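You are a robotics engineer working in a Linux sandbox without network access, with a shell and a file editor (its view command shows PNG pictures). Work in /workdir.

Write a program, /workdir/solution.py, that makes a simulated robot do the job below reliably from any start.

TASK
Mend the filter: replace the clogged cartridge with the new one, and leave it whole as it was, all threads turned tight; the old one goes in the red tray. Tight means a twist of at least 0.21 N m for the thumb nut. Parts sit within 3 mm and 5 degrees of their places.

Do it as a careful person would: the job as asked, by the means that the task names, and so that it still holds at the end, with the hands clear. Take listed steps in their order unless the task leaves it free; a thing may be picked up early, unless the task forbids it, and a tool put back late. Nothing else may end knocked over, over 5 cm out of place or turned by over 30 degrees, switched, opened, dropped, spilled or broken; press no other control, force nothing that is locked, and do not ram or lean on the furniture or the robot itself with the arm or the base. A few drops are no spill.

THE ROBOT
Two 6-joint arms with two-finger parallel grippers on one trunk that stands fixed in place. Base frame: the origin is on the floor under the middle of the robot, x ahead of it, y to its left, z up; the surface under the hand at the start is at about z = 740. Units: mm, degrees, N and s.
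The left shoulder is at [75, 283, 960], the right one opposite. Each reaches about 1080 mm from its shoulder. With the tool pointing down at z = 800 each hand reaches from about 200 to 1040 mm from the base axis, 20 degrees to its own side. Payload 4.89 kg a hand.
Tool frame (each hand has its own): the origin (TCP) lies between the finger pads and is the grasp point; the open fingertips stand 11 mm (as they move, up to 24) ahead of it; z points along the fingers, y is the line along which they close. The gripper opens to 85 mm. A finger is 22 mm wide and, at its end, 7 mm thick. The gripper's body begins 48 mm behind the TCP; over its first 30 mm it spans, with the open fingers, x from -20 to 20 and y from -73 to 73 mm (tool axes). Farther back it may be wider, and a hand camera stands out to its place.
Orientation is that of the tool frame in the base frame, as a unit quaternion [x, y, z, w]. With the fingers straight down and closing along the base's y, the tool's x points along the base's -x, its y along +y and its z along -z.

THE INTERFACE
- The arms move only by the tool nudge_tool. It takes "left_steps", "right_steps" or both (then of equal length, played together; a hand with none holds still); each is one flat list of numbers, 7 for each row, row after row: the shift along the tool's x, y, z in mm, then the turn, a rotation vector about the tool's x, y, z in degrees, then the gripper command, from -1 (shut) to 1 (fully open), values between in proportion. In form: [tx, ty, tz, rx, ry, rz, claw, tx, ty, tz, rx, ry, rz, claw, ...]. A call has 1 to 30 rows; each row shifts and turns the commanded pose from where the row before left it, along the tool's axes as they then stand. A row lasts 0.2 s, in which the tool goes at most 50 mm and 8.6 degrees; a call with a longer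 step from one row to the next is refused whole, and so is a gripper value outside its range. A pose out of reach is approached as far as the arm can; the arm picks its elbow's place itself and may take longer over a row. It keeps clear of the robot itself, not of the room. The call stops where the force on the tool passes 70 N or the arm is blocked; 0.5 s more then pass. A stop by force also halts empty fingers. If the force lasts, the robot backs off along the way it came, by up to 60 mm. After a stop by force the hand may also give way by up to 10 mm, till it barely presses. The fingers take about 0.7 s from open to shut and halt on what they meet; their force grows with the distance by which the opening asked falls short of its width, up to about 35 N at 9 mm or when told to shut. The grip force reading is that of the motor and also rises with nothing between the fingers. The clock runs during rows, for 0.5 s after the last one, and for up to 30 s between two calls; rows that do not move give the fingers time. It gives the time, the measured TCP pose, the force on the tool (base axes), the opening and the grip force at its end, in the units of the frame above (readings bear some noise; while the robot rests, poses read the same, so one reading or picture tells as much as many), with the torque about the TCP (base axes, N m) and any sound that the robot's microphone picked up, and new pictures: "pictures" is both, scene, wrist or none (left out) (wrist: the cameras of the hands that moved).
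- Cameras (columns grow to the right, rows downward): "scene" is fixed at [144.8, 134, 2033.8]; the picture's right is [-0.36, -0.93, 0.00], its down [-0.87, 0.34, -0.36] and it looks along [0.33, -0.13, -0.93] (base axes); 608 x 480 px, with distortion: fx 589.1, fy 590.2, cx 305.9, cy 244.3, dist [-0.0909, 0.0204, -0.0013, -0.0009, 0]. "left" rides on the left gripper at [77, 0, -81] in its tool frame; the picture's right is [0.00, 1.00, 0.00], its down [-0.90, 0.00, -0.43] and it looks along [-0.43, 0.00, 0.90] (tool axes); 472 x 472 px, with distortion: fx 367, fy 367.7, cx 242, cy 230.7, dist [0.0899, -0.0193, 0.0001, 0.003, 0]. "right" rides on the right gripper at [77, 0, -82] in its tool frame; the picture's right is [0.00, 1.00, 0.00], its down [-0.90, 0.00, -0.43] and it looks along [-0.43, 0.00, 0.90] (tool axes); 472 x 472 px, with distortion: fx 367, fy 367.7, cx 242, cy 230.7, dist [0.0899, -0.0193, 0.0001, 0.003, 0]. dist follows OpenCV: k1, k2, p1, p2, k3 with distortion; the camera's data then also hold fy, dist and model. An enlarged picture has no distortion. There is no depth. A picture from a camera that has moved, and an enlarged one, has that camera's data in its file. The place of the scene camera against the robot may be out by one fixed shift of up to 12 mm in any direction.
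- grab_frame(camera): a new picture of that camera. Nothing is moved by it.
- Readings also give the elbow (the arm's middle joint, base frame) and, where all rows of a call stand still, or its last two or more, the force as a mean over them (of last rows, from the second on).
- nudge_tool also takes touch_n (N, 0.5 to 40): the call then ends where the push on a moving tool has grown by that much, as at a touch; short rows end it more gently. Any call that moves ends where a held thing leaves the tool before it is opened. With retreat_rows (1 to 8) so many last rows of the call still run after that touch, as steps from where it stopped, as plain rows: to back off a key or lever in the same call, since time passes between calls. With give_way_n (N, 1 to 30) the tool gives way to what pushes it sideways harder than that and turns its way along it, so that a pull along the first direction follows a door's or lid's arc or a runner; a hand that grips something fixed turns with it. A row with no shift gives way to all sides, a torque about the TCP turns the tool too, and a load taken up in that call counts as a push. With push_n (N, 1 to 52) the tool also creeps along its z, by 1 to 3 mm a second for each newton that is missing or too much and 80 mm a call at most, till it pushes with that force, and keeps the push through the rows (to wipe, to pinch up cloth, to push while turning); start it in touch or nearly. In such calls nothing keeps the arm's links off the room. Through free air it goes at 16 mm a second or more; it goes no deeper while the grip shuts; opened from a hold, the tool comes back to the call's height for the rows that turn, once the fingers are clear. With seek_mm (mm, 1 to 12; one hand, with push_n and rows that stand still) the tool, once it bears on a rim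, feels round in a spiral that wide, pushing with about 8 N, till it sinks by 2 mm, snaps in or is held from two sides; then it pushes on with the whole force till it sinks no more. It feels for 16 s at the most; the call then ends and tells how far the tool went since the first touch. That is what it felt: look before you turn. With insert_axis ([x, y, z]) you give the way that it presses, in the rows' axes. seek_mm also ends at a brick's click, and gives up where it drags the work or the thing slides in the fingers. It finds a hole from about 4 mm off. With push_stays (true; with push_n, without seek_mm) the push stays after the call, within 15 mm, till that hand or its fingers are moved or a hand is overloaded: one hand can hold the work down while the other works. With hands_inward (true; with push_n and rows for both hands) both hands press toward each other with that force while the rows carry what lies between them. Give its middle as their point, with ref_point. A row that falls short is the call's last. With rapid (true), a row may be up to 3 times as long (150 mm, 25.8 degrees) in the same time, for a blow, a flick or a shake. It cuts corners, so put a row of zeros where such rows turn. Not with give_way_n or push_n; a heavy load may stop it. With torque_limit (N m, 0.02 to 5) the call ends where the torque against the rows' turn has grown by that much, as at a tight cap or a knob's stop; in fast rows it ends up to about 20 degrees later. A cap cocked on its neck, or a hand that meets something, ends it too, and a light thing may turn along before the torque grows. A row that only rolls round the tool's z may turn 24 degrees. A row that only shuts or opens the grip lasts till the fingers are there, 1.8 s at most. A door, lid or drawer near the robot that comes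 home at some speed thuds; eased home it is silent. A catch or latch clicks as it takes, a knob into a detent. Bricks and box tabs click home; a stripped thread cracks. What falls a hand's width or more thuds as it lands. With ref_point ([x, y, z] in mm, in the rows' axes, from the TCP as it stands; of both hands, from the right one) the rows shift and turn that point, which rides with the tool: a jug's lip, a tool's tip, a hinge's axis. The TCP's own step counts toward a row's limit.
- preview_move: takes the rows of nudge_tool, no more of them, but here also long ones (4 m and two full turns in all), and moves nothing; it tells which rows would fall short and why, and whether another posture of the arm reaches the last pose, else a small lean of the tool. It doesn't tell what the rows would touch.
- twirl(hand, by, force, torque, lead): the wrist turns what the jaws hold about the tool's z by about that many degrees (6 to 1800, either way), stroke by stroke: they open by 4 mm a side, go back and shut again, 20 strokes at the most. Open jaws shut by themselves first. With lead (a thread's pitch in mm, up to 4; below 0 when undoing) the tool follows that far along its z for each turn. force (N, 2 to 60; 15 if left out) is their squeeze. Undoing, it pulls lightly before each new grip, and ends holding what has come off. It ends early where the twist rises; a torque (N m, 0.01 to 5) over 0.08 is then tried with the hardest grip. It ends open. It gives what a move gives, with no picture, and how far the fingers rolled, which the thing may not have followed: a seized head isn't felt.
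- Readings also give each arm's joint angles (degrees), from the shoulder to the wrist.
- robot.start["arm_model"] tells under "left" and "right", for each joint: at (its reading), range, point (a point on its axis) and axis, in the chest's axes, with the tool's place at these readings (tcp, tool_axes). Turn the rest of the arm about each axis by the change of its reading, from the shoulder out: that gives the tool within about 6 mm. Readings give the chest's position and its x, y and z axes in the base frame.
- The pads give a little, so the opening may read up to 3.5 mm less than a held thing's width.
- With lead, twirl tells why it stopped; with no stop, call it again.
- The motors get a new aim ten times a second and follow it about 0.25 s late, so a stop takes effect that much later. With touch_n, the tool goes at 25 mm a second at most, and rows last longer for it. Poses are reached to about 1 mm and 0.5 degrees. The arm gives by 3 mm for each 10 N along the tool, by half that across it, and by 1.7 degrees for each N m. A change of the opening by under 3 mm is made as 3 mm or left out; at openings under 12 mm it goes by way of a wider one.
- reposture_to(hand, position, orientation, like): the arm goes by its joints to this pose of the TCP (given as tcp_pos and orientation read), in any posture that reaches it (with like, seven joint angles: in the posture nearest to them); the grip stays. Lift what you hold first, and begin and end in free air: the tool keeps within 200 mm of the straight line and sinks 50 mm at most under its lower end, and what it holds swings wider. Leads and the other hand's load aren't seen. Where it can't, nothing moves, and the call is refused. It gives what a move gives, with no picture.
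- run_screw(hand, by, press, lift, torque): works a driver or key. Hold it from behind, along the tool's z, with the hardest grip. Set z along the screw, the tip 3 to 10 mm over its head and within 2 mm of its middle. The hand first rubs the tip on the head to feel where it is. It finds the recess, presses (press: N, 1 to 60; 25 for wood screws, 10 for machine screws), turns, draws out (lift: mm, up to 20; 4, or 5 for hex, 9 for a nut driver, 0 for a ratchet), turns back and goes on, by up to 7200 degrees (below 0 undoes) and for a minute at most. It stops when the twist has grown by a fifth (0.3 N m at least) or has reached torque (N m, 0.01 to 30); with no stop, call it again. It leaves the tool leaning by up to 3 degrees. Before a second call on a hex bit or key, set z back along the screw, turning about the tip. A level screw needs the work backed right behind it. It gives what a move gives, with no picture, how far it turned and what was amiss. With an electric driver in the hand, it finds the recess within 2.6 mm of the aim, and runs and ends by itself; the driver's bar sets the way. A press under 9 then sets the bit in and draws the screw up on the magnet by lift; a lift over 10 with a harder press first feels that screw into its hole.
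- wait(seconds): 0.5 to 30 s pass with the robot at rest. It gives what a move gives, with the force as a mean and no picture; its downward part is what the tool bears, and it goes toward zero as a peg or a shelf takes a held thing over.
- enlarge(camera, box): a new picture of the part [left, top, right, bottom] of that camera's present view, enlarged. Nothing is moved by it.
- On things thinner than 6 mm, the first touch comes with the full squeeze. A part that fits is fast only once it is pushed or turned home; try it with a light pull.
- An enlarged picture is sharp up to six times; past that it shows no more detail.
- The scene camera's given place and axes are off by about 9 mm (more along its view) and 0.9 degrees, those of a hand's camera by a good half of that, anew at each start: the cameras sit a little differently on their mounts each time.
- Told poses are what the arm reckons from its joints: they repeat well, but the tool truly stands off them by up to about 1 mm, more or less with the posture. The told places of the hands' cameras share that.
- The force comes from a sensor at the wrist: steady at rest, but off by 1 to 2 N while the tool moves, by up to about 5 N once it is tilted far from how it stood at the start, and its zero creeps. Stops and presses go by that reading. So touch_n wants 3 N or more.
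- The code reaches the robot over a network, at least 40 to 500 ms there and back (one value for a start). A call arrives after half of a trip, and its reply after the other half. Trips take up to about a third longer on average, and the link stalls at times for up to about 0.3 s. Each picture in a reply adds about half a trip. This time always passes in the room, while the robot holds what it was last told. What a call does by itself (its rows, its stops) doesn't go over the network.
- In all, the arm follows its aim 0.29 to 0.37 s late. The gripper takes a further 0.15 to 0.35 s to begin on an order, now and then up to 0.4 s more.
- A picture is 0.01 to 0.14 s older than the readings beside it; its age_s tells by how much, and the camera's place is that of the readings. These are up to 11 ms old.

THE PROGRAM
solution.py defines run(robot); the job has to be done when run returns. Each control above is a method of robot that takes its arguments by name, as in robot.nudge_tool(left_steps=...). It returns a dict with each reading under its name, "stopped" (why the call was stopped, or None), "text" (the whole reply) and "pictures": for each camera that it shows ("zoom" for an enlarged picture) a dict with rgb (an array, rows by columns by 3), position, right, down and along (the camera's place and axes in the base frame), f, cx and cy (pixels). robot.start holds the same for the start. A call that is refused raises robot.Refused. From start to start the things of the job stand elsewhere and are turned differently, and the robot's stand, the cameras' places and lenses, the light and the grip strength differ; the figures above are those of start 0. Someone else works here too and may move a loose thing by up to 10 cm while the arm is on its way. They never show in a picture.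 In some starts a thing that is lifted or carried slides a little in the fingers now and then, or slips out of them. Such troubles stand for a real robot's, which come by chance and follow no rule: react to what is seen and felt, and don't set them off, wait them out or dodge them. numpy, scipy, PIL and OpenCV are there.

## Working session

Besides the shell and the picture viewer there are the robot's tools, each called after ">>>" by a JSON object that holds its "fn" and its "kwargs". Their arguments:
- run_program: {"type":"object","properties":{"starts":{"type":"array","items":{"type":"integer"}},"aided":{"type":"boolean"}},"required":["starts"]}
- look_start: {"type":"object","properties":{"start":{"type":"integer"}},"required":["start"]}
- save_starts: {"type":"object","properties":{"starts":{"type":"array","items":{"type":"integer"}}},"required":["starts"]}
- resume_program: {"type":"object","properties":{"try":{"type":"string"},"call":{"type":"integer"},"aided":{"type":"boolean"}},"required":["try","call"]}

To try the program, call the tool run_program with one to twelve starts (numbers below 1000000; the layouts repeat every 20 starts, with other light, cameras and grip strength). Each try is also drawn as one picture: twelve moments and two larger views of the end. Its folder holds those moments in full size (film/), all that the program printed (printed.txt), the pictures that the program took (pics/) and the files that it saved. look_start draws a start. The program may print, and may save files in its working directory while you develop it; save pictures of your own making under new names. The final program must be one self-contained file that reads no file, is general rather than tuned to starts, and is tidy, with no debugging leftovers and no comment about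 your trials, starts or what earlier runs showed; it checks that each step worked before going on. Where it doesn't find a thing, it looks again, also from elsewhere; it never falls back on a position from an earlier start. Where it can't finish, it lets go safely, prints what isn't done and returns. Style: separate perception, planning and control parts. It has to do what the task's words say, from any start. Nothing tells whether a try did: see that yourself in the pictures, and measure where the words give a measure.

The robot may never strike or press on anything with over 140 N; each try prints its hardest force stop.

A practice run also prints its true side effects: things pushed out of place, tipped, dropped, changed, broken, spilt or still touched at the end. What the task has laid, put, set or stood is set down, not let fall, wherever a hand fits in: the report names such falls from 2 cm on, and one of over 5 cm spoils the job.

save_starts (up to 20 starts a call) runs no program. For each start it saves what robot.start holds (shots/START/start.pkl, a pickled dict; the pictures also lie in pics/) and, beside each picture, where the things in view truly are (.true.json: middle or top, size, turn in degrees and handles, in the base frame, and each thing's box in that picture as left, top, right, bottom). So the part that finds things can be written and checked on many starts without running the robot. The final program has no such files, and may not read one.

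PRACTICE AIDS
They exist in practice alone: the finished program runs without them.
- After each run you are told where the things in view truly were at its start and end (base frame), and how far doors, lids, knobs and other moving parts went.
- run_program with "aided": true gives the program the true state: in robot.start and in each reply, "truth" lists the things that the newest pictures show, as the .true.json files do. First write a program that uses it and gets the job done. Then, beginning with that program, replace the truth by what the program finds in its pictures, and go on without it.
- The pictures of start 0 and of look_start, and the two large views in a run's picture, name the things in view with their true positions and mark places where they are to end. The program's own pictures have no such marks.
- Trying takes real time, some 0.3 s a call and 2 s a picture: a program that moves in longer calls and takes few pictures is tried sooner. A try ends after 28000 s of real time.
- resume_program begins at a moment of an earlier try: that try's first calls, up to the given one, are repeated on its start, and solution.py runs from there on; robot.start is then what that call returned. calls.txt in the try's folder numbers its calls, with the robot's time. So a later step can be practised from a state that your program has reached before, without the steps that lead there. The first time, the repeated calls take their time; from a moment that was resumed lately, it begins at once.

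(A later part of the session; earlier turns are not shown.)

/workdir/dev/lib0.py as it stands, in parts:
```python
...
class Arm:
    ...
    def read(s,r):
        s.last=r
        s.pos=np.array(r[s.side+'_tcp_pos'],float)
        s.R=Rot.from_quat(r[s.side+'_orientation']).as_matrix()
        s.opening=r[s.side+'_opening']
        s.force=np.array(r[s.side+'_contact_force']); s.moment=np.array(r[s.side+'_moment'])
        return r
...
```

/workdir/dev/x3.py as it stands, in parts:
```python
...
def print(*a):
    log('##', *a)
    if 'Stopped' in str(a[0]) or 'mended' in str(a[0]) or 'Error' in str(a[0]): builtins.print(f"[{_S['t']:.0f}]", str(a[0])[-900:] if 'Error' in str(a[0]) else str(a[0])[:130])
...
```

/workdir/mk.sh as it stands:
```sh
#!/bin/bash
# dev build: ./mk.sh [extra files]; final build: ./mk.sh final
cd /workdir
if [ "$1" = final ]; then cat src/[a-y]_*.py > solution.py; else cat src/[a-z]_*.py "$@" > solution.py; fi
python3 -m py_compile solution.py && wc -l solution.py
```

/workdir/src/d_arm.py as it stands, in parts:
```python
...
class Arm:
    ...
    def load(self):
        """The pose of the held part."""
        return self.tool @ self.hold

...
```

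>>> {"fn": "run_program", "kwargs": {"starts": [30,31], "aided": true}}

```text
start 30: the program ran to its end; ended at 1099 s after 629 calls; force stops 0; side effects: none; picture: runs/019_start30/film.png
truly, at the start (base frame, mm): new cartridge middle [568.0, 137.0, 770.0], turned 79.0 degrees; clear sleeve middle [533.0, -50.0, 798.0], turned -90.0 degrees; filter lid middle [533.0, -50.0, 837.0], turned -90.0 degrees; clamp bar middle [533.0, -50.0, 854.0], turned -90.0 degrees; thumb nut middle [533.0, 10.0, 869.0], turned -90.0 degrees; thumb nut middle [533.0, -110.0, 869.0], turned -90.0 degrees; clogged cartridge middle [533.0, -50.0, 792.0], turned -90.0 degrees; red tray top [588.0, -350.0, 744.0], turned -180.0 degrees; red tray middle [588.0, -350.0, 757.0], turned -90.0 degrees
truly, at the end (base frame, mm): new cartridge middle [533.0, -51.0, 792.0], turned 79.0 degrees; clear sleeve middle [534.0, -50.0, 798.0], turned -90.0 degrees; filter lid middle [533.0, -50.0, 837.0], turned -85.0 degrees; clamp bar middle [534.0, -50.0, 854.0], turned -90.0 degrees; thumb nut middle [533.0, 10.0, 869.0], turned -67.0 degrees; thumb nut middle [533.0, -110.0, 869.0], turned -50.0 degrees; clogged cartridge middle [588.0, -350.0, 774.0], turned -180.0 degrees; red tray top [588.0, -350.0, 744.0], turned 180.0 degrees; red tray middle [588.0, -350.0, 757.0], turned -90.0 degrees
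[979] UNDO 0.04 [-0.12, -0.15, -0.22, -0.28, -0.31, -0.24, -0.31, -0.2, -0.2, -0.05, -0.05, -0.13, 0.04, -0.08, -0.14, -0.03]
[1053] UNDO 0.04 [-0.16, -0.15, -0.1, -0.08, -0.08, -0.03, -0.17, -0.36, -0.33, -0.19, -0.23, -0.33, -0.32, -0.24, -0.16, -0.24]
[1094] The filter is mended.
time 1098.9 calls 629

start 31: the program ran to its end; ended at 1214 s after 696 calls; force stops 0; side effects: none; picture: runs/019_start31/film.png
truly, at the start (base frame, mm): new cartridge middle [738.0, 215.0, 770.0], turned 38.0 degrees; clear sleeve middle [583.0, 100.0, 798.0], turned -90.0 degrees; filter lid middle [583.0, 100.0, 837.0], turned -90.0 degrees; clamp bar middle [583.0, 100.0, 854.0], turned -90.0 degrees; thumb nut middle [583.0, 160.0, 869.0], turned -90.0 degrees; thumb nut middle [583.0, 40.0, 869.0], turned -90.0 degrees; clogged cartridge middle [583.0, 100.0, 792.0], turned -90.0 degrees; red tray top [638.0, -200.0, 744.0], turned 180.0 degrees; red tray middle [638.0, -200.0, 757.0], turned -90.0 degrees
truly, at the end (base frame, mm): new cartridge middle [582.0, 100.0, 792.0], turned -82.0 degrees; clear sleeve middle [584.0, 100.0, 798.0], turned -91.0 degrees; clamp bar middle [584.0, 100.0, 854.0], turned -90.0 degrees; thumb nut middle [583.0, 160.0, 869.0], turned -66.0 degrees; thumb nut middle [583.0, 40.0, 869.0], turned -60.0 degrees; clogged cartridge middle [639.0, -200.0, 774.0], turned 177.0 degrees; red tray top [638.0, -200.0, 744.0], turned 180.0 degrees; red tray middle [638.0, -200.0, 757.0], turned -90.0 degrees
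[459] The new cartridge: it isn't where it was seen.
[483] The new cartridge: it slipped out of the fingers.
[502] The new cartridge has to be brought into the open or stood up.
[1094] UNDO 0.02 [-0.31, -0.27, -0.27, -0.2, -0.14, -0.18, -0.21, -0.01, -0.07, -0.14, -0.22, -0.11, -0.26, -0.17, -0.15, -0.05]
[1166] UNDO 0.01 [-0.22, -0.33, -0.15, -0.14, -0.28, -0.11, -0.12, -0.1, -0.17, -0.08, 0.03, -0.12, -0.04, -0.06, -0.05, -0.03]
[1209] The filter is mended.
time 1213.9 calls 696
```

```bash
cd /workdir; grep -l "^DO" runs/*/log.txt; for f in $(grep -l "^DO" runs/*/log.txt); do grep -E "^(UNDO|DO|YAW)" $f; done; echo; grep -n ">> tighten" runs/019_start30/log.txt
```

```text
runs/013_start7/log.txt
UNDO 0.0 [-0.11, -0.11, -0.14, -0.11, -0.06, 0.03, -0.06, -0.03, -0.02, -0.02, -0.02, -0.01, -0.01, 0.0, 0.01, -0.02, -0.02, -0.03, -0.02, -0.03, -0.02, -0.01, -0.03, -0.03, -0.02, 0.0, -0.03, -0.04, -0.03, -0.01]
YAW 20 42.1 [-90.0, -72.0]
YAW 25 51.7 [-90.0, -81.0]
YAW 30 61.4 [-90.0, -88.0]
YAW 35 71.2 [-90.0, -95.0]
YAW 40 80.8 [-90.0, -102.0]
YAW 50 101.2 [-90.0, -107.0]
YAW 60 120.8 [-90.0, -110.0]
YAW 69 139.6 [-90.0, -112.0]
DO 0.0 [0.02, 0.04, 0.04, 0.04, 0.02, 0.04, 0.03, 0.03, 0.03, 0.03, 0.04, 0.03, 0.04, 0.03, 0.04, 0.03, 0.04, 0.05, 0.02, 0.03, 0.01, 0.04, -0.01, 0.04, 0.09, 0.09, 0.08, 0.09, 0.15, 0.15, 0.11, 0.21, 0.24, 0.26, 0.25, 0.35, 0.34, 0.4, 0.43, 0.48, 0.46, 0.49, 0.49, 0.42, 0.39, 0.36, 0.33, 0.4, 0.3, 0.18, 0.31, 0.26, 0.23, 0.2, 0.13, 0.17, 0.32, 0.41, 0.41, 0.62, 0.61, 0.43, 0.3, 0.4, 0.27, 0.29, 0.26, 0.24, 0.28, 0.21]
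UNDO 0.0 [-0.23, -0.39, -0.46, -0.48, -0.38, -0.47, -0.41, -0.27, -0.38, -0.34, -0.3, -0.37, -0.15, -0.3, -0.17, -0.16, 0.12, -0.06, -0.13, -0.07, -0.32, -0.2, -0.21, -0.14, -0.32, -0.33, -0.1, 0.01, -0.02, -0.17, -0.11, -0.06, -0.07, -0.06, -0.05, -0.03, -0.03, 0.02, -0.02, 0.0]
YAW [-90.0, -94.0]
YAW [-94.0, -94.0]

539:>> tighten thumb nut
558:>> tighten thumb nut
585:>> tighten thumb nut
632:>> tighten thumb nut
679:>> tighten thumb nut
```

```bash
cd /workdir; ls runs/019_start30 | grep -v pkl; sed -n 495,680p runs/019_start30/log.txt | cut -c1-190
```

```text
calls.txt
film
film.png
log.txt
pics
printed.txt
solution.py
    #432 t755 r [534.2   9.3 923.4] yaw 90 tilt -0 w -60 d [-0.76  0.28 -0.2 ] op 28.9 F [0.0, 0.1, -1.0] Mz 0.01  
    VIEW v064 #433 newcar [533, -51, 792]; clesle [534, -50, 798]; fillid [533, -50, 837]; clabar [534, -50, 854]; thunut [534, 10, 906]; thunut [533, -110, 869]
  = gauge thumb nut was [-0.51 -0.   26.6 ] now [-0.51 -0.   26.7 ]
    #434 t757 r [533.7   8.6 906.4] yaw 90 tilt -0 w -60 d [-0.34  0.39 -0.07] op 28.9 F [0.0, 0.1, -0.5] Mz 0.02  {'touch_n': 4}
    #435 t759 r [533.3   8.9 899.2] yaw 90 tilt -0 w -60 d [0. 0. 0.] op 28.9 F [-0.3, 0.3, -0.7] Mz 0.0  the force on the tool changed by as muc {'touch_n': 4}
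    VIEW v065 #436 newcar [533, -51, 792]; clesle [534, -50, 798]; fillid [533, -50, 837]; clabar [534, -50, 854]; thunut [533, 9, 882]; thunut [533, -110, 869]
  = gauge thumb nut was [-0.51 -0.   26.7 ] now [-0.51 -0.   26.38]
  = lower 5.7
    SEEK #437 t765 r [532.8   9.4 893.7] yaw 90 tilt -0 w -60 d [0. 0. 0.] op 28.9 F [-0.1, 0.6, 0.0] Mz 0.03  it sank and bears again, or is held fro m two sides; the commanded pose is now 
    #438 t766 r [532.8   9.4 893.7] yaw 90 tilt -0 w -60 d [0. 0. 0.] op 28.9 F [-0.1, 0.1, 0.0] Mz 0.03  the force on the tool changed by as muc {'touch_n': 4}
  = lower 0.2
    #439 t767 r [532.8   9.4 893.6] yaw 90 tilt -0 w -60 d [ 0.   0.  -1.1] op 28.9 F [-0.6, -0.1, 2.1] Mz 0.03  
    #440 t770 r [533.3  10.1 892.5] yaw -135 tilt 0 w 165 d [-0.5  -0.69 -0.78] op 28.9 F [1.8, 3.0, 1.4] Mz 0.05  {'torque_limit': 0.15}
    #441 t771 r [532.8   9.4 891.5] yaw -135 tilt 0 w 165 d [0.   0.01 0.22] op 39.9 F [0.4, 0.0, -0.4] Mz 0.02  
    #442 t772 r [533.9   8.9 892.6] yaw -135 tilt 0 w 165 d [-0.46  0.68  0.22] op 39.9 F [0.6, -0.2, -0.7] Mz 0.01  
    #443 t776 r [533.8   8.9 892.5] yaw 195 tilt 0 w -165 d [-0.36  0.68  0.32] op 39.9 F [0.1, -0.1, -0.4] Mz 0.02  
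    #444 t777 r [533.4  10.1 892.8] yaw 195 tilt 0 w -165 d [ 0.04 -0.52  0.02] op 28.9 F [-0.7, 3.0, -0.2] Mz 0.01  
    #445 t781 r [533.4  10.4 891.4] yaw -135 tilt 0 w 165 d [ 0.04 -0.82  0.27] op 28.9 F [-1.1, 3.4, 1.7] Mz 0.05  {'torque_limit': 0.15}
    #446 t782 r [533.3  10.4 891.3] yaw -135 tilt 0 w 165 d [ 0.14 -0.82  0.37] op 39.9 F [-0.2, -0.2, -0.7] Mz 0.02  
    #447 t784 r [533.3  10.4 891.4] yaw -135 tilt 0 w 165 d [ 0.14 -0.82  0.27] op 39.9 F [-0.4, -0.3, -0.6] Mz 0.03  
    #448 t787 r [533.6   9.  890.8] yaw 195 tilt 0 w -165 d [-0.16  0.58  0.87] op 39.9 F [0.3, 0.4, -1.0] Mz 0.01  
    #449 t788 r [533.5  10.  891.1] yaw 195 tilt 0 w -165 d [-0.06 -0.42  0.57] op 28.9 F [-0.2, 2.7, -1.2] Mz 0.02  
    #450 t792 r [533.2  10.2 889.9] yaw -135 tilt 0 w 165 d [ 0.24 -0.62  0.63] op 28.9 F [-0.6, 3.6, -1.0] Mz 0.04  {'torque_limit': 0.15}
    #451 t794 r [533.2  10.2 889.9] yaw -135 tilt 0 w 165 d [ 0.24 -0.62  0.63] op 39.5 F [0.6, -0.2, -1.2] Mz 0.0  
    #452 t795 r [533.1  10.2 889.9] yaw -135 tilt 0 w 165 d [ 0.34 -0.62  0.63] op 39.5 F [0.3, 0.0, -1.1] Mz 0.01  
    #453 t798 r [533.8   8.9 889.6] yaw 195 tilt 0 w -165 d [-0.36  0.68  0.93] op 39.5 F [0.7, 0.5, -0.1] Mz 0.01  
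    #454 t800 r [533.2  10.1 889.6] yaw 195 tilt 0 w -165 d [ 0.24 -0.52  0.93] op 28.9 F [-0.4, 3.8, -0.5] Mz 0.04  
    #455 t804 r [533.3  10.2 888.4] yaw -135 tilt 0 w 165 d [ 0.14 -0.62  0.98] op 28.9 F [-1.1, 4.3, -1.5] Mz 0.05  {'torque_limit': 0.15}
    #456 t805 r [533.3  10.2 888.4] yaw -135 tilt 0 w 165 d [ 0.14 -0.62  0.98] op 39.5 F [-0.3, -0.2, -1.3] Mz 0.02  
    #457 t806 r [533.3  10.2 888.4] yaw -135 tilt 0 w 165 d [ 0.14 -0.62  0.98] op 39.5 F [-0.3, 0.0, -1.6] Mz 0.02  
    #458 t810 r [533.4   9.1 888.3] yaw 195 tilt 0 w -165 d [0.04 0.48 1.08] op 39.5 F [-0.3, -0.1, -0.9] Mz 0.01  
    #459 t812 r [533.7   9.8 888.7] yaw 195 tilt 0 w -165 d [-0.26 -0.22  0.68] op 28.9 F [-1.0, 2.6, -0.2] Mz 0.02  
    #460 t816 r [533.2  10.3 887.5] yaw -135 tilt 0 w 165 d [ 0.24 -0.72  0.73] op 28.9 F [-0.4, 4.4, 1.5] Mz 0.05  {'torque_limit': 0.15}
    #461 t817 r [533.2  10.4 887.5] yaw -135 tilt 0 w 165 d [ 0.24 -0.82  0.73] op 39.5 F [0.1, -0.3, -0.3] Mz 0.03  
    #462 t818 r [533.2  10.4 887.5] yaw -135 tilt 0 w 165 d [ 0.24 -0.82  0.73] op 39.5 F [0.3, -0.3, -0.6] Mz 0.02  
    #463 t822 r [533.5   9.1 886.6] yaw 195 tilt 0 w -165 d [-0.06  0.48  1.63] op 39.5 F [0.0, -0.4, -0.9] Mz 0.02  
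    #464 t823 r [533.5  10.  886.6] yaw 195 tilt 0 w -165 d [-0.06 -0.42  1.63] op 28.9 F [-0.5, 2.9, 0.0] Mz 0.03  
    #465 t827 r [533.4  10.3 885.5] yaw -135 tilt 0 w 165 d [ 0.04 -0.72  1.59] op 28.9 F [-0.9, 4.1, -0.5] Mz 0.05  {'torque_limit': 0.15}
    #466 t829 r [533.4  10.3 885.5] yaw -135 tilt 0 w 166 d [ 0.04 -0.72  1.59] op 39.5 F [-0.4, 0.1, -0.4] Mz 0.02  
    #467 t830 r [533.4  10.3 885.5] yaw -135 tilt 0 w 166 d [ 0.04 -0.72  1.59] op 39.5 F [-0.3, -0.2, -0.6] Mz 0.02  
    #468 t833 r [533.3   9.4 885.7] yaw 195 tilt 0 w -165 d [0.14 0.18 1.39] op 39.5 F [-0.2, 0.0, -0.3] Mz 0.03  
    #469 t835 r [533.4   9.8 885.8] yaw 195 tilt 0 w -166 d [ 0.04 -0.22  1.29] op 29.3 F [-1.0, 2.7, 0.1] Mz 0.03  
    #471 t848 r [533.1  10.  884.8] yaw -91 tilt 0 w 121 d [0. 0. 0.] op 28.9 F [-2.4, -0.3, 0.9] Mz -0.13  the torque grew by the amount asked; th {'torque_limit': 0.08}
    #472 t849 r [533.1  10.  884.8] yaw -91 tilt 0 w 120 d [0. 0. 0.] op 39.5 F [0.5, 0.5, -0.4] Mz 0.02  
>> tighten thumb nut
    #473 t850 r [533.3  10.  934.8] yaw -91 tilt 0 w 120 d [-0.2  0.  -0.2] op 39.5 F [-0.9, -0.3, -0.1] Mz 0.0  
    #474 t856 r [533.4  10.1 935. ] yaw 90 tilt 0 w -60 d [ 0.04 -0.52 -0.4 ] op 39.5 F [-0.3, 0.3, -0.3] Mz 0.02  
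    #475 t857 r [533.4  10.1 935. ] yaw 91 tilt 0 w -60 d [0. 0. 0.] op 55.5 F [-0.3, 0.3, -0.2] Mz 0.02  
    #476 t860 r [533.2  10.1 885.8] yaw 91 tilt 0 w -60 d [ 0.24 -0.52  0.3 ] op 55.5 F [0.0, -0.4, -0.7] Mz 0.03  {'touch_n': 6}
    #477 t861 r [533.2  10.1 885.7] yaw 130 tilt 0 w -100 d [ 0.24 -0.52  0.4 ] op 55.5 F [0.2, -0.1, -0.1] Mz 0.03  
    #478 t863 r [533.2  10.1 885.8] yaw 130 tilt 0 w -100 d [ 0.24 -0.52  0.3 ] op 55.5 F [0.0, 0.0, -0.1] Mz 0.04  
    #479 t864 r [533.   10.  885.8] yaw 130 tilt 0 w -100 d [ 0.44 -0.42  0.3 ] op 30.0 F [-0.4, -0.2, 1.0] Mz 0.0  
    #480 t866 r [533.   10.  885.8] yaw 125 tilt 0 w -95 d [ 0.44 -0.42  0.3 ] op 30.0 F [1.2, 0.9, -0.5] Mz 0.23  
    #481 t867 r [533.1  10.  885.7] yaw 122 tilt 0 w -93 d [ 0.34 -0.42  0.4 ] op 29.6 F [-1.1, -0.4, 1.1] Mz 0.28  
    #482 t868 r [533.   10.1 885.6] yaw 120 tilt 0 w -90 d [ 0.44 -0.52  0.5 ] op 29.6 F [-0.2, -0.7, -0.7] Mz 0.22  
    #483 t870 r [533.   10.1 885.4] yaw 117 tilt 0 w -88 d [ 0.44 -0.52  0.7 ] op 29.6 F [-0.3, -0.7, 1.0] Mz 0.17  
    #484 t871 r [533.   10.1 885.3] yaw 114 tilt 0 w -84 d [ 0.44 -0.52  0.8 ] op 29.3 F [-0.8, -0.2, 0.7] Mz 0.16  
    #485 t873 r [533.   10.1 885.3] yaw 110 tilt 0 w -80 d [ 0.44 -0.52  0.8 ] op 28.9 F [0.3, 0.5, -0.1] Mz 0.28  
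    #486 t874 r [533.   10.1 885.3] yaw 108 tilt 0 w -78 d [ 0.44 -0.52  0.8 ] op 28.9 F [1.3, -0.2, 0.1] Mz 0.26  
    #487 t875 r [533.   10.2 885.3] yaw 105 tilt 0 w -76 d [ 0.44 -0.62  0.8 ] op 28.9 F [-0.6, 0.1, 1.6] Mz 0.37  
    #488 t877 r [533.   10.2 885.3] yaw 104 tilt 0 w -74 d [ 0.44 -0.62  0.8 ] op 28.9 F [1.9, 0.9, -0.2] Mz 0.34  
    #489 t878 r [533.   10.3 885.4] yaw 102 tilt 0 w -73 d [ 0.44 -0.72  0.7 ] op 28.9 F [-0.4, -0.7, 1.1] Mz 0.41  
    #490 t880 r [533.   10.3 885.4] yaw 102 tilt 0 w -72 d [ 0.44 -0.72  0.7 ] op 45.6 F [0.2, -0.3, -0.2] Mz 0.03  
>> tighten thumb nut
    #491 t881 r [533.2  10.3 934.4] yaw 102 tilt 0 w -72 d [ 0.24 -0.72  0.2 ] op 45.6 F [-0.1, -0.2, -0.8] Mz 0.0  
    #492 t882 r [ 532.7 -110.5  933.9] yaw 90 tilt 0 w -70 d [0.67 0.08 0.7 ] op 45.6 F [0.2, -0.3, 0.0] Mz 0.02  
    #493 t884 r [ 532.7 -110.2  933.8] yaw 90 tilt -0 w -70 d [ 0.  -0.3  0.1] op 55.5 F [0.1, 0.0, -0.3] Mz 0.01  
    #494 t886 r [ 534.1 -110.2  886.1] yaw 90 tilt -0 w -70 d [-0.73 -0.22  0.  ] op 55.5 F [-0.1, 0.6, -0.2] Mz 0.03  {'touch_n': 6}
    #495 t888 r [ 534.  -110.1  886. ] yaw 120 tilt -0 w -100 d [-0.63 -0.32  0.1 ] op 55.5 F [0.5, -0.2, -0.2] Mz 0.03  
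    #496 t889 r [ 534.  -110.1  886. ] yaw 120 tilt -0 w -100 d [-0.63 -0.32  0.1 ] op 55.5 F [0.6, -0.3, 0.0] Mz 0.03  
    #497 t891 r [ 533.6 -110.3  886. ] yaw 120 tilt -0 w -100 d [-0.23 -0.12  0.1 ] op 29.6 F [-2.5, -1.1, 2.2] Mz 0.05  
    #498 t892 r [ 533.6 -110.3  886. ] yaw 115 tilt -0 w -95 d [-0.23 -0.12  0.1 ] op 29.6 F [-0.1, -3.0, 0.2] Mz 0.26  
    #499 t893 r [ 533.6 -110.3  885.9] yaw 112 tilt -0 w -93 d [-0.23 -0.12  0.2 ] op 29.6 F [-1.9, -3.4, 1.1] Mz 0.23  
    #500 t895 r [ 533.6 -110.3  885.9] yaw 110 tilt -0 w -91 d [-0.23 -0.12  0.2 ] op 29.6 F [-1.2, -3.2, 0.4] Mz 0.29  
    #501 t896 r [ 533.6 -110.3  885.8] yaw 108 tilt -0 w -89 d [-0.23 -0.12  0.3 ] op 29.6 F [-0.9, -3.1, -0.2] Mz 0.32  
    #502 t898 r [ 533.1 -110.4  885.6] yaw 107 tilt -0 w -88 d [ 0.27 -0.02  0.5 ] op 29.6 F [-1.1, -3.2, 0.4] Mz 0.38  
    #503 t899 r [ 533.  -110.3  885.6] yaw 105 tilt -0 w -86 d [ 0.37 -0.12  0.5 ] op 29.6 F [-2.6, -3.5, 0.6] Mz 0.33  
    #504 t900 r [ 533.1 -110.4  885.5] yaw 104 tilt -0 w -85 d [ 0.27 -0.02  0.6 ] op 29.6 F [-4.3, -2.4, 0.0] Mz 0.38  
    #505 t902 r [ 533.  -110.2  885.5] yaw 102 tilt -0 w -83 d [ 0.37 -0.22  0.6 ] op 30.0 F [-2.9, -3.5, 0.1] Mz 0.34  
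    #506 t903 r [ 533.  -110.3  885.4] yaw 101 tilt -0 w -82 d [ 0.37 -0.12  0.7 ] op 30.0 F [-4.5, -3.0, 1.1] Mz 0.32  
    #507 t904 r [ 533.1 -110.4  885.3] yaw 99 tilt -0 w -80 d [ 0.27 -0.02  0.8 ] op 30.0 F [-5.6, -3.1, 1.4] Mz 0.36  
    #508 t906 r [ 533.  -110.3  885.2] yaw 98 tilt -0 w -79 d [ 0.37 -0.12  0.9 ] op 30.0 F [-3.5, -2.1, -0.3] Mz 0.31  
    #509 t907 r [ 533.  -110.3  885.2] yaw 96 tilt -0 w -77 d [ 0.37 -0.12  0.9 ] op 30.0 F [-2.9, -2.0, 0.1] Mz 0.26  
    #510 t909 r [ 533.  -110.2  885.2] yaw 94 tilt -0 w -75 d [ 0.37 -0.22  0.9 ] op 29.6 F [-2.4, -1.3, -0.8] Mz 0.27  
    #511 t910 r [ 533.  -110.2  885.1] yaw 92 tilt -0 w -73 d [ 0.37 -0.22  1.  ] op 29.6 F [-2.9, -1.9, -0.8] Mz 0.22  
    #512 t911 r [ 533.  -110.1  885.1] yaw 89 tilt -0 w -70 d [ 0.37 -0.32  1.  ] op 29.6 F [-5.7, -2.9, -0.4] Mz 0.13  
    #513 t913 r [ 533.  -109.9  885.2] yaw 85 tilt -0 w -66 d [ 0.37 -0.52  0.9 ] op 29.3 F [-3.0, 0.9, -0.2] Mz 0.26  
    #514 t914 r [ 532.9 -110.2  885.2] yaw 83 tilt -0 w -63 d [ 0.47 -0.22  0.9 ] op 28.9 F [-3.8, -1.8, -0.7] Mz 0.33  
    #515 t916 r [ 533.  -110.1  885.2] yaw 81 tilt -0 w -62 d [ 0.37 -0.32  0.9 ] op 28.9 F [-4.8, -1.5, -0.4] Mz 0.41  
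    #516 t917 r [ 534.6 -109.7  886.5] yaw 81 tilt -0 w -61 d [-1.23 -0.72 -0.4 ] op 45.6 F [0.4, 0.5, -0.8] Mz 0.02  
>> tighten thumb nut
    #517 t918 r [ 533.7 -109.7  934.5] yaw 81 tilt -0 w -61 d [-0.33 -0.72  0.1 ] op 45.6 F [-0.2, 0.4, -0.7] Mz 0.01  
    #518 t920 r [533.9  10.  934.6] yaw 90 tilt 0 w -60 d [-0.46 -0.42  0.  ] op 45.6 F [0.4, 0.3, -0.6] Mz 0.02  
    #519 t921 r [533.5  10.2 934.1] yaw 90 tilt 0 w -60 d [ 0.4 -0.2  0.5] op 55.5 F [0.4, 0.3, 0.0] Mz 0.02  
    #520 t924 r [533.6  10.2 885.7] yaw 90 tilt 0 w -60 d [-0.16 -0.62  0.4 ] op 55.5 F [0.1, 0.3, -0.3] Mz 0.03  {'touch_n': 6}
    #521 t925 r [533.6  10.2 885.6] yaw 130 tilt 0 w -100 d [-0.16 -0.62  0.5 ] op 55.5 F [0.0, 0.3, 0.0] Mz 0.03  
    #522 t926 r [533.6  10.2 885.6] yaw 130 tilt 0 w -100 d [-0.16 -0.62  0.5 ] op 55.5 F [0.0, 0.2, 0.1] Mz 0.02  
    #523 t928 r [533.3   9.9 885.7] yaw 130 tilt 0 w -100 d [ 0.14 -0.32  0.4 ] op 29.3 F [0.3, 0.1, 0.1] Mz 0.0  
    #524 t929 r [533.3   9.9 885.6] yaw 125 tilt 0 w -96 d [ 0.14 -0.32  0.5 ] op 29.3 F [1.5, 0.9, 0.5] Mz 0.5  
    #525 t931 r [533.3   9.9 885.6] yaw 125 tilt 0 w -95 d [ 0.14 -0.32  0.5 ] op 46.0 F [0.3, 0.6, 0.2] Mz 0.02  
    #527 t932 r [533.6   9.8 933.9] yaw 125 tilt 0 w -95 d [-0.16 -0.22  0.7 ] op 46.0 F [0.4, 0.7, -1.0] Mz 0.0  
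    #528 t936 r [ 589.2 -349.  1068.4] yaw -0 tilt 0 w -7 d [-0.4 -0.7  1.2] op 46.0 F [0.1, 0.7, 0.0] Mz 0.01  
    #529 t937 r [ 589.1 -349.  1068.5] yaw 0 tilt 0 w -7 d [ 0.1  0.  -0.1] op 84.7 F [0.4, 0.5, 0.0] Mz 0.02  
    VIEW v066 #530 clocar [588, -350, 774]; redtra [588, -350, 757]
  = sight 0.83 [ 589.99 -350.16  737.6 ] z-axis [0. 0. 1.] yaw 89.3
    #532 t939 r [ 586.9 -351.1 1069. ] yaw -0 tilt 0 w -7 d [0.1  0.48 0.6 ] op 84.7 F [0.6, 0.4, -0.7] Mz 0.02  
    VIEW v067 #533 clocar [588, -350, 774]; redtra [588, -350, 757]
  = sight 0.92 [ 589.11 -350.36  741.6 ] z-axis [0. 0. 1.] yaw -0.0
    #534 t943 r [524.8 -50.2 933.7] yaw -0 tilt 0 w 26 d [-1.4  -0.22  0.9 ] op 84.7 F [0.9, 0.3, -0.4] Mz 0.02  
    VIEW v068 #535 newcar [533, -51, 792]; clesle [534, -50, 798]; fillid [533, -50, 837]; clabar [534, -50, 854]; thunut [533, 10, 869]; thunut [533, -110, 869]
  = is_at clamp bar score 0.54 off [ 0.79 -0.29  0.  ]
  = is_at thumb nut score 0.72 off [ 0.04 -0.29 -0.  ]
  = is_at thumb nut score 0.73 off [0.33 0.08 0.  ]
    #536 t946 r [ 533.5 -110.6  935.2] yaw -90 tilt 0 w 110 d [-0.13  0.18 -0.6 ] op 84.7 F [-0.1, 0.4, -0.5] Mz 0.03  
    #537 t948 r [ 533.5 -110.5  935.3] yaw -90 tilt 0 w 110 d [ 0.  -0.1 -0.1] op 55.9 F [0.1, 0.3, -0.5] Mz 0.03  
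    #538 t951 r [ 533.5 -110.5  885.6] yaw -90 tilt 0 w 110 d [-0.13  0.08  0.5 ] op 55.9 F [-0.2, 0.3, -0.5] Mz 0.03  {'touch_n': 6}
    #539 t952 r [ 533.5 -110.5  885.7] yaw -41 tilt 0 w 60 d [-0.13  0.08  0.4 ] op 55.9 F [-0.1, 0.5, 0.0] Mz 0.04  
    #540 t954 r [ 533.5 -110.5  885.7] yaw -41 tilt 0 w 60 d [-0.13  0.08  0.4 ] op 55.9 F [-0.3, 0.4, -0.1] Mz 0.04  
    #541 t956 r [ 533.5 -110.5  885.7] yaw -41 tilt 0 w 60 d [-0.13  0.08  0.4 ] op 29.3 F [0.4, 0.8, -0.2] Mz 0.2  
    #542 t957 r [ 533.6 -110.5  885.7] yaw -39 tilt 0 w 59 d [-0.23  0.08  0.4 ] op 29.3 F [1.3, 0.7, -0.4] Mz -0.08  
    #543 t959 r [ 533.6 -110.5  885.6] yaw -38 tilt 0 w 58 d [-0.23  0.08  0.5 ] op 29.3 F [1.5, 0.8, 0.0] Mz -0.11  
    #544 t960 r [ 533.6 -110.5  885.6] yaw -36 tilt 0 w 56 d [-0.23  0.08  0.5 ] op 28.9 F [0.6, 0.9, 0.3] Mz -0.18  
    #545 t962 r [ 533.7 -110.5  885.5] yaw -35 tilt 0 w 55 d [-0.33  0.08  0.6 ] op 28.9 F [-0.2, 0.7, 0.0] Mz -0.24  
    #546 t963 r [ 533.7 -110.5  885.5] yaw -33 tilt 0 w 53 d [-0.33  0.08  0.6 ] op 28.9 F [-0.4, 0.0, 0.8] Mz -0.27  
    #547 t964 r [ 533.7 -110.5  885.4] yaw -32 tilt 0 w 52 d [-0.33  0.08  0.7 ] op 28.9 F [1.5, 0.8, -0.2] Mz -0.2  
    #548 t966 r [ 533.8 -110.4  885.4] yaw -30 tilt 0 w 50 d [-0.43 -0.02  0.7 ] op 29.3 F [-0.9, -1.0, 1.8] Mz -0.27  
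    #549 t967 r [ 533.7 -110.5  885.3] yaw -29 tilt 0 w 49 d [-0.33  0.08  0.8 ] op 29.3 F [1.5, 0.8, 0.0] Mz -0.16  
    #550 t968 r [ 533.8 -110.4  885.3] yaw -27 tilt 0 w 47 d [-0.43 -0.02  0.8 ] op 29.3 F [-1.2, -0.4, 0.2] Mz -0.16  
    #551 t970 r [ 533.8 -110.4  885.2] yaw -26 tilt 0 w 45 d [-0.43 -0.02  0.9 ] op 29.3 F [1.7, 1.4, -0.5] Mz -0.01  
    #552 t971 r [ 533.8 -110.4  885.2] yaw -24 tilt 0 w 44 d [-0.43 -0.02  0.9 ] op 29.3 F [0.4, 0.5, -0.6] Mz -0.01  
    #553 t973 r [ 533.8 -110.3  885.2] yaw -23 tilt 0 w 42 d [-0.43 -0.12  0.9 ] op 29.3 F [-1.5, -0.4, 0.1] Mz -0.09  
    #554 t975 r [ 533.8 -110.3  885.2] yaw -21 tilt 0 w 41 d [-0.43 -0.12  0.9 ] op 29.3 F [0.4, 1.3, -1.0] Mz 0.08  
    #555 t976 r [ 533.8 -110.3  885.2] yaw -20 tilt 0 w 39 d [-0.43 -0.12  0.9 ] op 29.3 F [-1.5, -0.1, -0.3] Mz -0.04  
    #556 t978 r [ 533.8 -110.3  885.3] yaw -18 tilt 0 w 38 d [-0.43 -0.12  0.8 ] op 29.3 F [0.5, 0.0, -0.5] Mz -0.1  
    #557 t979 r [ 533.8 -110.2  885.3] yaw -17 tilt 0 w 36 d [-0.43 -0.22  0.8 ] op 29.3 F [-0.4, 0.3, -0.4] Mz 0.01  
## UNDO 0.04 [-0.12, -0.15, -0.22, -0.28, -0.31, -0.24, -0.31, -0.2, -0.2, -0.05, -0.05, -0.13, 0.04, -0.08, -0.14, -0.03]
    #558 t981 r [ 533.9 -110.2  885.4] yaw -17 tilt 0 w 36 d [-0.53 -0.22  0.7 ] op 45.6 F [0.5, -0.4, -0.2] Mz 0.02  
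>> tighten thumb nut
    #559 t983 r [ 533.9 -110.3  934.3] yaw -17 tilt 0 w 36 d [-0.53 -0.12  0.3 ] op 45.6 F [0.4, 0.0, -1.1] Mz 0.01  
    #560 t986 r [ 533.9 -110.2  934.6] yaw 90 tilt 0 w -70 d [-0.53 -0.22  0.  ] op 45.6 F [0.6, 0.2, -0.7] Mz 0.01  
    #561 t988 r [ 533.9 -110.2  934.6] yaw 90 tilt 0 w -70 d [0. 0. 0.] op 55.5 F [0.4, 0.4, -0.6] Mz 0.0  
    #562 t990 r [ 532.6 -110.6  885.6] yaw 90 tilt 0 w -70 d [0.77 0.18 0.5 ] op 55.5 F [-0.1, 0.1, -0.3] Mz 0.02  {'touch_n': 6}
    #563 t992 r [ 532.8 -110.4  885.2] yaw 119 tilt 0 w -100 d [ 0.57 -0.02  0.9 ] op 55.5 F [0.3, 0.3, -0.8] Mz 0.02  
    #564 t993 r [ 532.8 -110.4  885.3] yaw 119 tilt 0 w -100 d [ 0.57 -0.02  0.8 ] op 55.5 F [0.2, 0.3, -0.6] Mz 0.03  
    #565 t995 r [ 533.1 -110.2  885.4] yaw 119 tilt 0 w -100 d [ 0.27 -0.22  0.7 ] op 30.0 F [-0.6, 0.7, 1.4] Mz 0.04  
    #566 t997 r [ 533.1 -110.2  885.3] yaw 114 tilt 0 w -95 d [ 0.27 -0.22  0.8 ] op 30.0 F [-0.8, -0.3, -0.1] Mz 0.11  
    #567 t998 r [ 533.1 -110.2  885.3] yaw 110 tilt 0 w -90 d [ 0.27 -0.22  0.8 ] op 30.0 F [-2.4, -1.0, 1.8] Mz 0.23  
    #568 t999 r [ 533.1 -110.2  885.2] yaw 107 tilt 0 w -88 d [ 0.27 -0.22  0.9 ] op 30.0 F [1.8, 0.6, -0.7] Mz 0.26  
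    #569 t1001 r [ 533.1 -110.2  885.1] yaw 105 tilt 0 w -86 d [ 0.27 -0.22  1.  ] op 30.0 F [1.4, 0.6, -0.7] Mz 0.36  
    #570 t1002 r [ 533.1 -110.2  885.1] yaw 103 tilt 0 w -84 d [ 0.27 -0.22  1.  ] op 30.0 F [-0.7, -0.2, 1.0] Mz 0.24  
    #571 t1004 r [ 533.  -110.1  884.7] yaw 101 tilt 0 w -82 d [ 0.37 -0.32  1.4 ] op 30.0 F [-2.4, -0.5, 1.6] Mz 0.31  
    #572 t1005 r [ 533.  -110.1  884.7] yaw 99 tilt 0 w -80 d [ 0.37 -0.32  1.4 ] op 30.0 F [-0.5, 0.1, 0.7] Mz 0.25  
    #573 t1006 r [ 533.  -110.   884.7] yaw 97 tilt 0 w -78 d [ 0.37 -0.42  1.4 ] op 29.6 F [-1.5, -0.3, 1.8] Mz 0.26  
    #574 t1008 r [ 532.9 -110.   884.7] yaw 95 tilt 0 w -76 d [ 0.47 -0.42  1.4 ] op 29.6 F [0.5, 0.4, -0.5] Mz 0.17  
    #575 t1009 r [ 532.9 -110.   884.6] yaw 91 tilt 0 w -72 d [ 0.47 -0.42  1.5 ] op 29.3 F [-0.4, -0.2, 0.6] Mz 0.06  
    #576 t1010 r [ 532.9 -109.9  884.6] yaw 86 tilt 0 w -67 d [ 0.47 -0.52  1.5 ] op 28.9 F [-1.3, 0.1, 1.0] Mz 0.36  
    #577 t1012 r [ 532.9 -109.9  884.6] yaw 85 tilt 0 w -66 d [ 0.47 -0.52  1.5 ] op 28.9 F [0.6, 0.8, 0.3] Mz 0.29  
    #578 t1013 r [ 532.9 -109.9  884.6] yaw 83 tilt 0 w -64 d [ 0.47 -0.52  1.5 ] op 28.9 F [-1.4, -0.3, 1.8] Mz 0.46  
    #579 t1015 r [ 533.  -109.9  884.6] yaw 83 tilt 0 w -64 d [ 0.37 -0.52  1.5 ] op 45.6 F [0.4, 0.2, -0.3] Mz 0.03  
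    #580 t1016 r [ 532.3 -110.9  933.2] yaw 83 tilt 0 w -64 d [1.07 0.48 1.4 ] op 45.6 F [0.3, -0.1, -0.3] Mz 0.01  
    #581 t1021 r [533.5   9.6 933.6] yaw -90 tilt 0 w 120 d [-0.06 -0.02  1.  ] op 45.6 F [0.3, -0.1, -0.7] Mz 0.02  
    #582 t1022 r [533.5   9.5 933.6] yaw -90 tilt -0 w 120 d [0.  0.1 0. ] op 55.5 F [0.3, -0.2, -0.9] Mz 0.02  
    #583 t1026 r [533.4   9.6 886.7] yaw -90 tilt -0 w 120 d [ 0.04 -0.02 -0.6 ] op 55.5 F [0.3, 0.1, -0.2] Mz 0.04  {'touch_n': 6}
    #584 t1027 r [533.4   9.6 886.7] yaw -30 tilt -0 w 60 d [ 0.04 -0.02 -0.6 ] op 55.5 F [0.8, 0.6, -0.1] Mz 0.04  
    #585 t1028 r [533.4   9.6 886.6] yaw -30 tilt -0 w 60 d [ 0.04 -0.02 -0.5 ] op 55.5 F [0.6, 0.4, 0.1] Mz 0.04  
    #586 t1030 r [533.5   9.7 886.7] yaw -30 tilt -0 w 60 d [-0.06 -0.12 -0.6 ] op 30.0 F [-0.1, 0.2, 2.2] Mz 0.04  
    #587 t1032 r [533.5   9.7 886.6] yaw -28 tilt -0 w 59 d [-0.06 -0.12 -0.5 ] op 29.6 F [0.8, 0.2, -0.3] Mz -0.12  
    #588 t1033 r [533.5   9.7 886.6] yaw -27 tilt -0 w 58 d [-0.06 -0.12 -0.5 ] op 29.6 F [1.7, 1.3, -0.4] Mz -0.11  
    #589 t1034 r [533.6   9.7 886.4] yaw -25 tilt -0 w 56 d [-0.16 -0.12 -0.3 ] op 29.6 F [0.8, 0.4, 0.3] Mz -0.06  
    #590 t1036 r [533.6   9.7 886.2] yaw -24 tilt -0 w 54 d [-0.16 -0.12 -0.1 ] op 29.6 F [-0.4, 0.3, 0.2] Mz -0.04  
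    #591 t1037 r [533.6   9.9 886.1] yaw -22 tilt -0 w 53 d [-0.16 -0.32  0.  ] op 29.3 F [-0.2, 0.0, 0.0] Mz -0.04  
    #592 t1040 r [533.6   9.9 885.9] yaw -21 tilt -0 w 51 d [-0.16 -0.32  0.2 ] op 29.3 F [0.2, 0.2, -2.1] Mz 0.01  
    #593 t1041 r [533.7   9.9 885.9] yaw -19 tilt -0 w 50 d [-0.26 -0.32  0.2 ] op 28.9 F [1.6, 0.8, -4.6] Mz -0.13  
    #594 t1042 r [533.7   9.9 885.8] yaw -18 tilt -0 w 49 d [-0.26 -0.32  0.3 ] op 28.9 F [-0.8, -0.9, -1.3] Mz -0.32  
    #595 t1044 r [533.8   9.9 885.8] yaw -16 tilt -0 w 47 d [-0.36 -0.32  0.3 ] op 28.9 F [-0.4, 0.4, -2.0] Mz -0.29  
    #596 t1045 r [533.7   9.9 885.8] yaw -15 tilt -0 w 46 d [-0.26 -0.32  0.3 ] op 28.9 F [3.1, 4.4, -5.6] Mz -0.15  
    #597 t1046 r [533.8  10.  885.8] yaw -13 tilt -0 w 44 d [-0.36 -0.42  0.3 ] op 28.9 F [0.8, 1.5, -2.9] Mz -0.19  
    #598 t1048 r [533.7   9.9 885.8] yaw -12 tilt -0 w 43 d [-0.26 -0.32  0.3 ] op 29.3 F [0.5, 2.4, -2.6] Mz -0.29  
    #599 t1049 r [533.8  10.  885.8] yaw -10 tilt -0 w 41 d [-0.36 -0.42  0.3 ] op 29.3 F [0.9, 2.3, -3.4] Mz -0.28  
    #600 t1051 r [533.8  10.  885.8] yaw -9 tilt -0 w 40 d [-0.36 -0.42  0.3 ] op 29.3 F [2.4, 4.3, -4.3] Mz -0.2  
    #601 t1052 r [533.8  10.  885.7] yaw -7 tilt -0 w 38 d [-0.36 -0.42  0.4 ] op 29.3 F [1.1, 3.5, -3.8] Mz -0.12  
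    #602 t1053 r [533.8  10.  885.7] yaw -6 tilt -0 w 37 d [-0.36 -0.42  0.4 ] op 29.3 F [3.0, 4.3, -4.0] Mz -0.2  
## UNDO 0.04 [-0.16, -0.15, -0.1, -0.08, -0.08, -0.03, -0.17, -0.36, -0.33, -0.19, -0.23, -0.33, -0.32, -0.24, -0.16, -0.24]
    #603 t1056 r [533.8   9.7 884.9] yaw -6 tilt -0 w 36 d [-0.36 -0.12  1.2 ] op 46.0 F [0.2, -0.1, -0.5] Mz 0.02  
>> tighten thumb nut
    #604 t1057 r [533.4   9.  935.2] yaw -6 tilt -0 w 36 d [ 0.04  0.58 -0.6 ] op 46.0 F [0.7, -0.5, -0.6] Mz 0.0  
```

```bash
cd /workdir; python3 - <<'EOF'
import glob,pickle,re
for d in sorted(glob.glob('runs/01[4789]_*')):
    fs=sorted(glob.glob(d+'/v*.pkl'))
    if not fs: continue
    t=pickle.load(open(fs[-1],'rb'))['truth']
    log=open(d+'/log.txt').read()
    peaks=[]
    for seg in log.split('>> tighten')[1:4]:
        seg=seg.split('VIEW')[0]
        m=[float(x) for x in re.findall(r'op (?:2[89]|30)\.\d F \[[^\]]*\] Mz (-?[\d.]+)',seg)]
        peaks.append(m)
    print(d[5:],[x['yaw'] for x in t if x['name']=='thumb nut'],[(len(m),max(m) if m else None) for m in peaks])
EOF
```

```text
014_start0 [-63.0, -57.0] [(13, 0.42), (9, 0.43), (2, 0.47)]
014_start1 [-65.0, -47.0] [(11, 0.42), (11, 0.41), (2, 0.47)]
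014_start10 [-63.0, -53.0] [(10, 0.37), (17, 0.39), (2, 0.43)]
014_start11 [-69.0, -60.0] [(8, 0.4), (11, 0.44), (4, 0.39)]
014_start2 [-75.0, -62.0] [(5, 0.36), (12, 0.49), (11, 0.43)]
014_start3 [-66.0, -59.0] [(14, 0.4), (10, 0.43), (2, 0.43)]
014_start4 [-62.0, -58.0] [(13, 0.41), (10, 0.44), (2, 0.42)]
014_start5 [-64.0, -59.0] [(13, 0.35), (10, 0.42), (2, 0.42)]
014_start6 [-65.0, -60.0] [(15, 0.45), (10, 0.39), (3, 0.44)]
014_start7 [-64.0, -52.0] [(13, 0.37), (18, 0.41), (2, 0.46)]
014_start8 [-63.0, -62.0] [(12, 0.43), (11, 0.41), (2, 0.38)]
014_start9 [-65.0, -58.0] [(11, 0.37), (10, 0.36), (2, 0.41)]
017_start32 [-63.0, -59.0] [(14, 0.35), (9, 0.38), (2, 0.41)]
017_start33 [-63.0, -62.0] [(12, 0.38), (13, 0.41), (2, 0.36)]
017_start34 [-64.0, -60.0] [(11, 0.37), (10, 0.37), (2, 0.36)]
017_start35 [-64.0, -58.0] [(10, 0.37), (9, 0.36), (2, 0.45)]
017_start36 [-45.0, -45.0] []
017_start37 [-59.0, -42.0] [(9, 0.35), (10, 0.4), (7, 0.4)]
017_start38 [-62.0, -41.0] [(9, 0.37), (10, 0.41), (8, 0.45)]
017_start39 [-64.0, -64.0] [(15, 0.4), (12, 0.43), (4, 0.39)]
017_start40 [-63.0, -57.0] [(11, 0.37), (7, 0.37), (2, 0.41)]
017_start41 [-65.0, -45.0] [(9, 0.38), (10, 0.39), (15, 0.41)]
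018_start42 [121.0, -151.0] [(14, 0.39), (11, 0.46), (2, 0.42)]
018_start43 [-17.0, -56.0] [(7, 0.43), (6, 0.4), (6, 0.43)]
018_start44 [-46.0, -44.0] []
018_start45 [-46.0, -43.0] []
018_start46 [-111.0, -28.0] [(10, 0.39), (9, 0.42), (10, 0.42)]
018_start47 [-99.0, -36.0] []
018_start48 [-45.0, -44.0] []
018_start49 [-65.0, -3.0] [(9, 0.37), (9, 0.39), (2, 0.39)]
018_start50 [] []
018_start51 [-61.0, 153.0] [(15, 0.39), (7, 0.36), (2, 0.35)]
019_start30 [-65.0, -52.0] [(11, 0.41), (19, 0.41), (2, 0.5)]
019_start31 [-67.0, -60.0] [(9, 0.37), (11, 0.43), (4, 0.36)]
```

```bash
cd /workdir; rm -rf src_bak_019; cp -r src src_bak_019; ./mk.sh final; grep -nE "truth|pickle|open\(|import " solution.py; md5sum solution.py
```

```text
1463 solution.py
5:import math
6:from contextlib import suppress
7:from dataclasses import dataclass, field
8:from functools import lru_cache
9:from itertools import product
11:import cv2
12:import numpy as np
13:from scipy.optimize import least_squares
14:from scipy.spatial.transform import Rotation
fe997e0dcdee240c9e404963df9e1b91  solution.py
```

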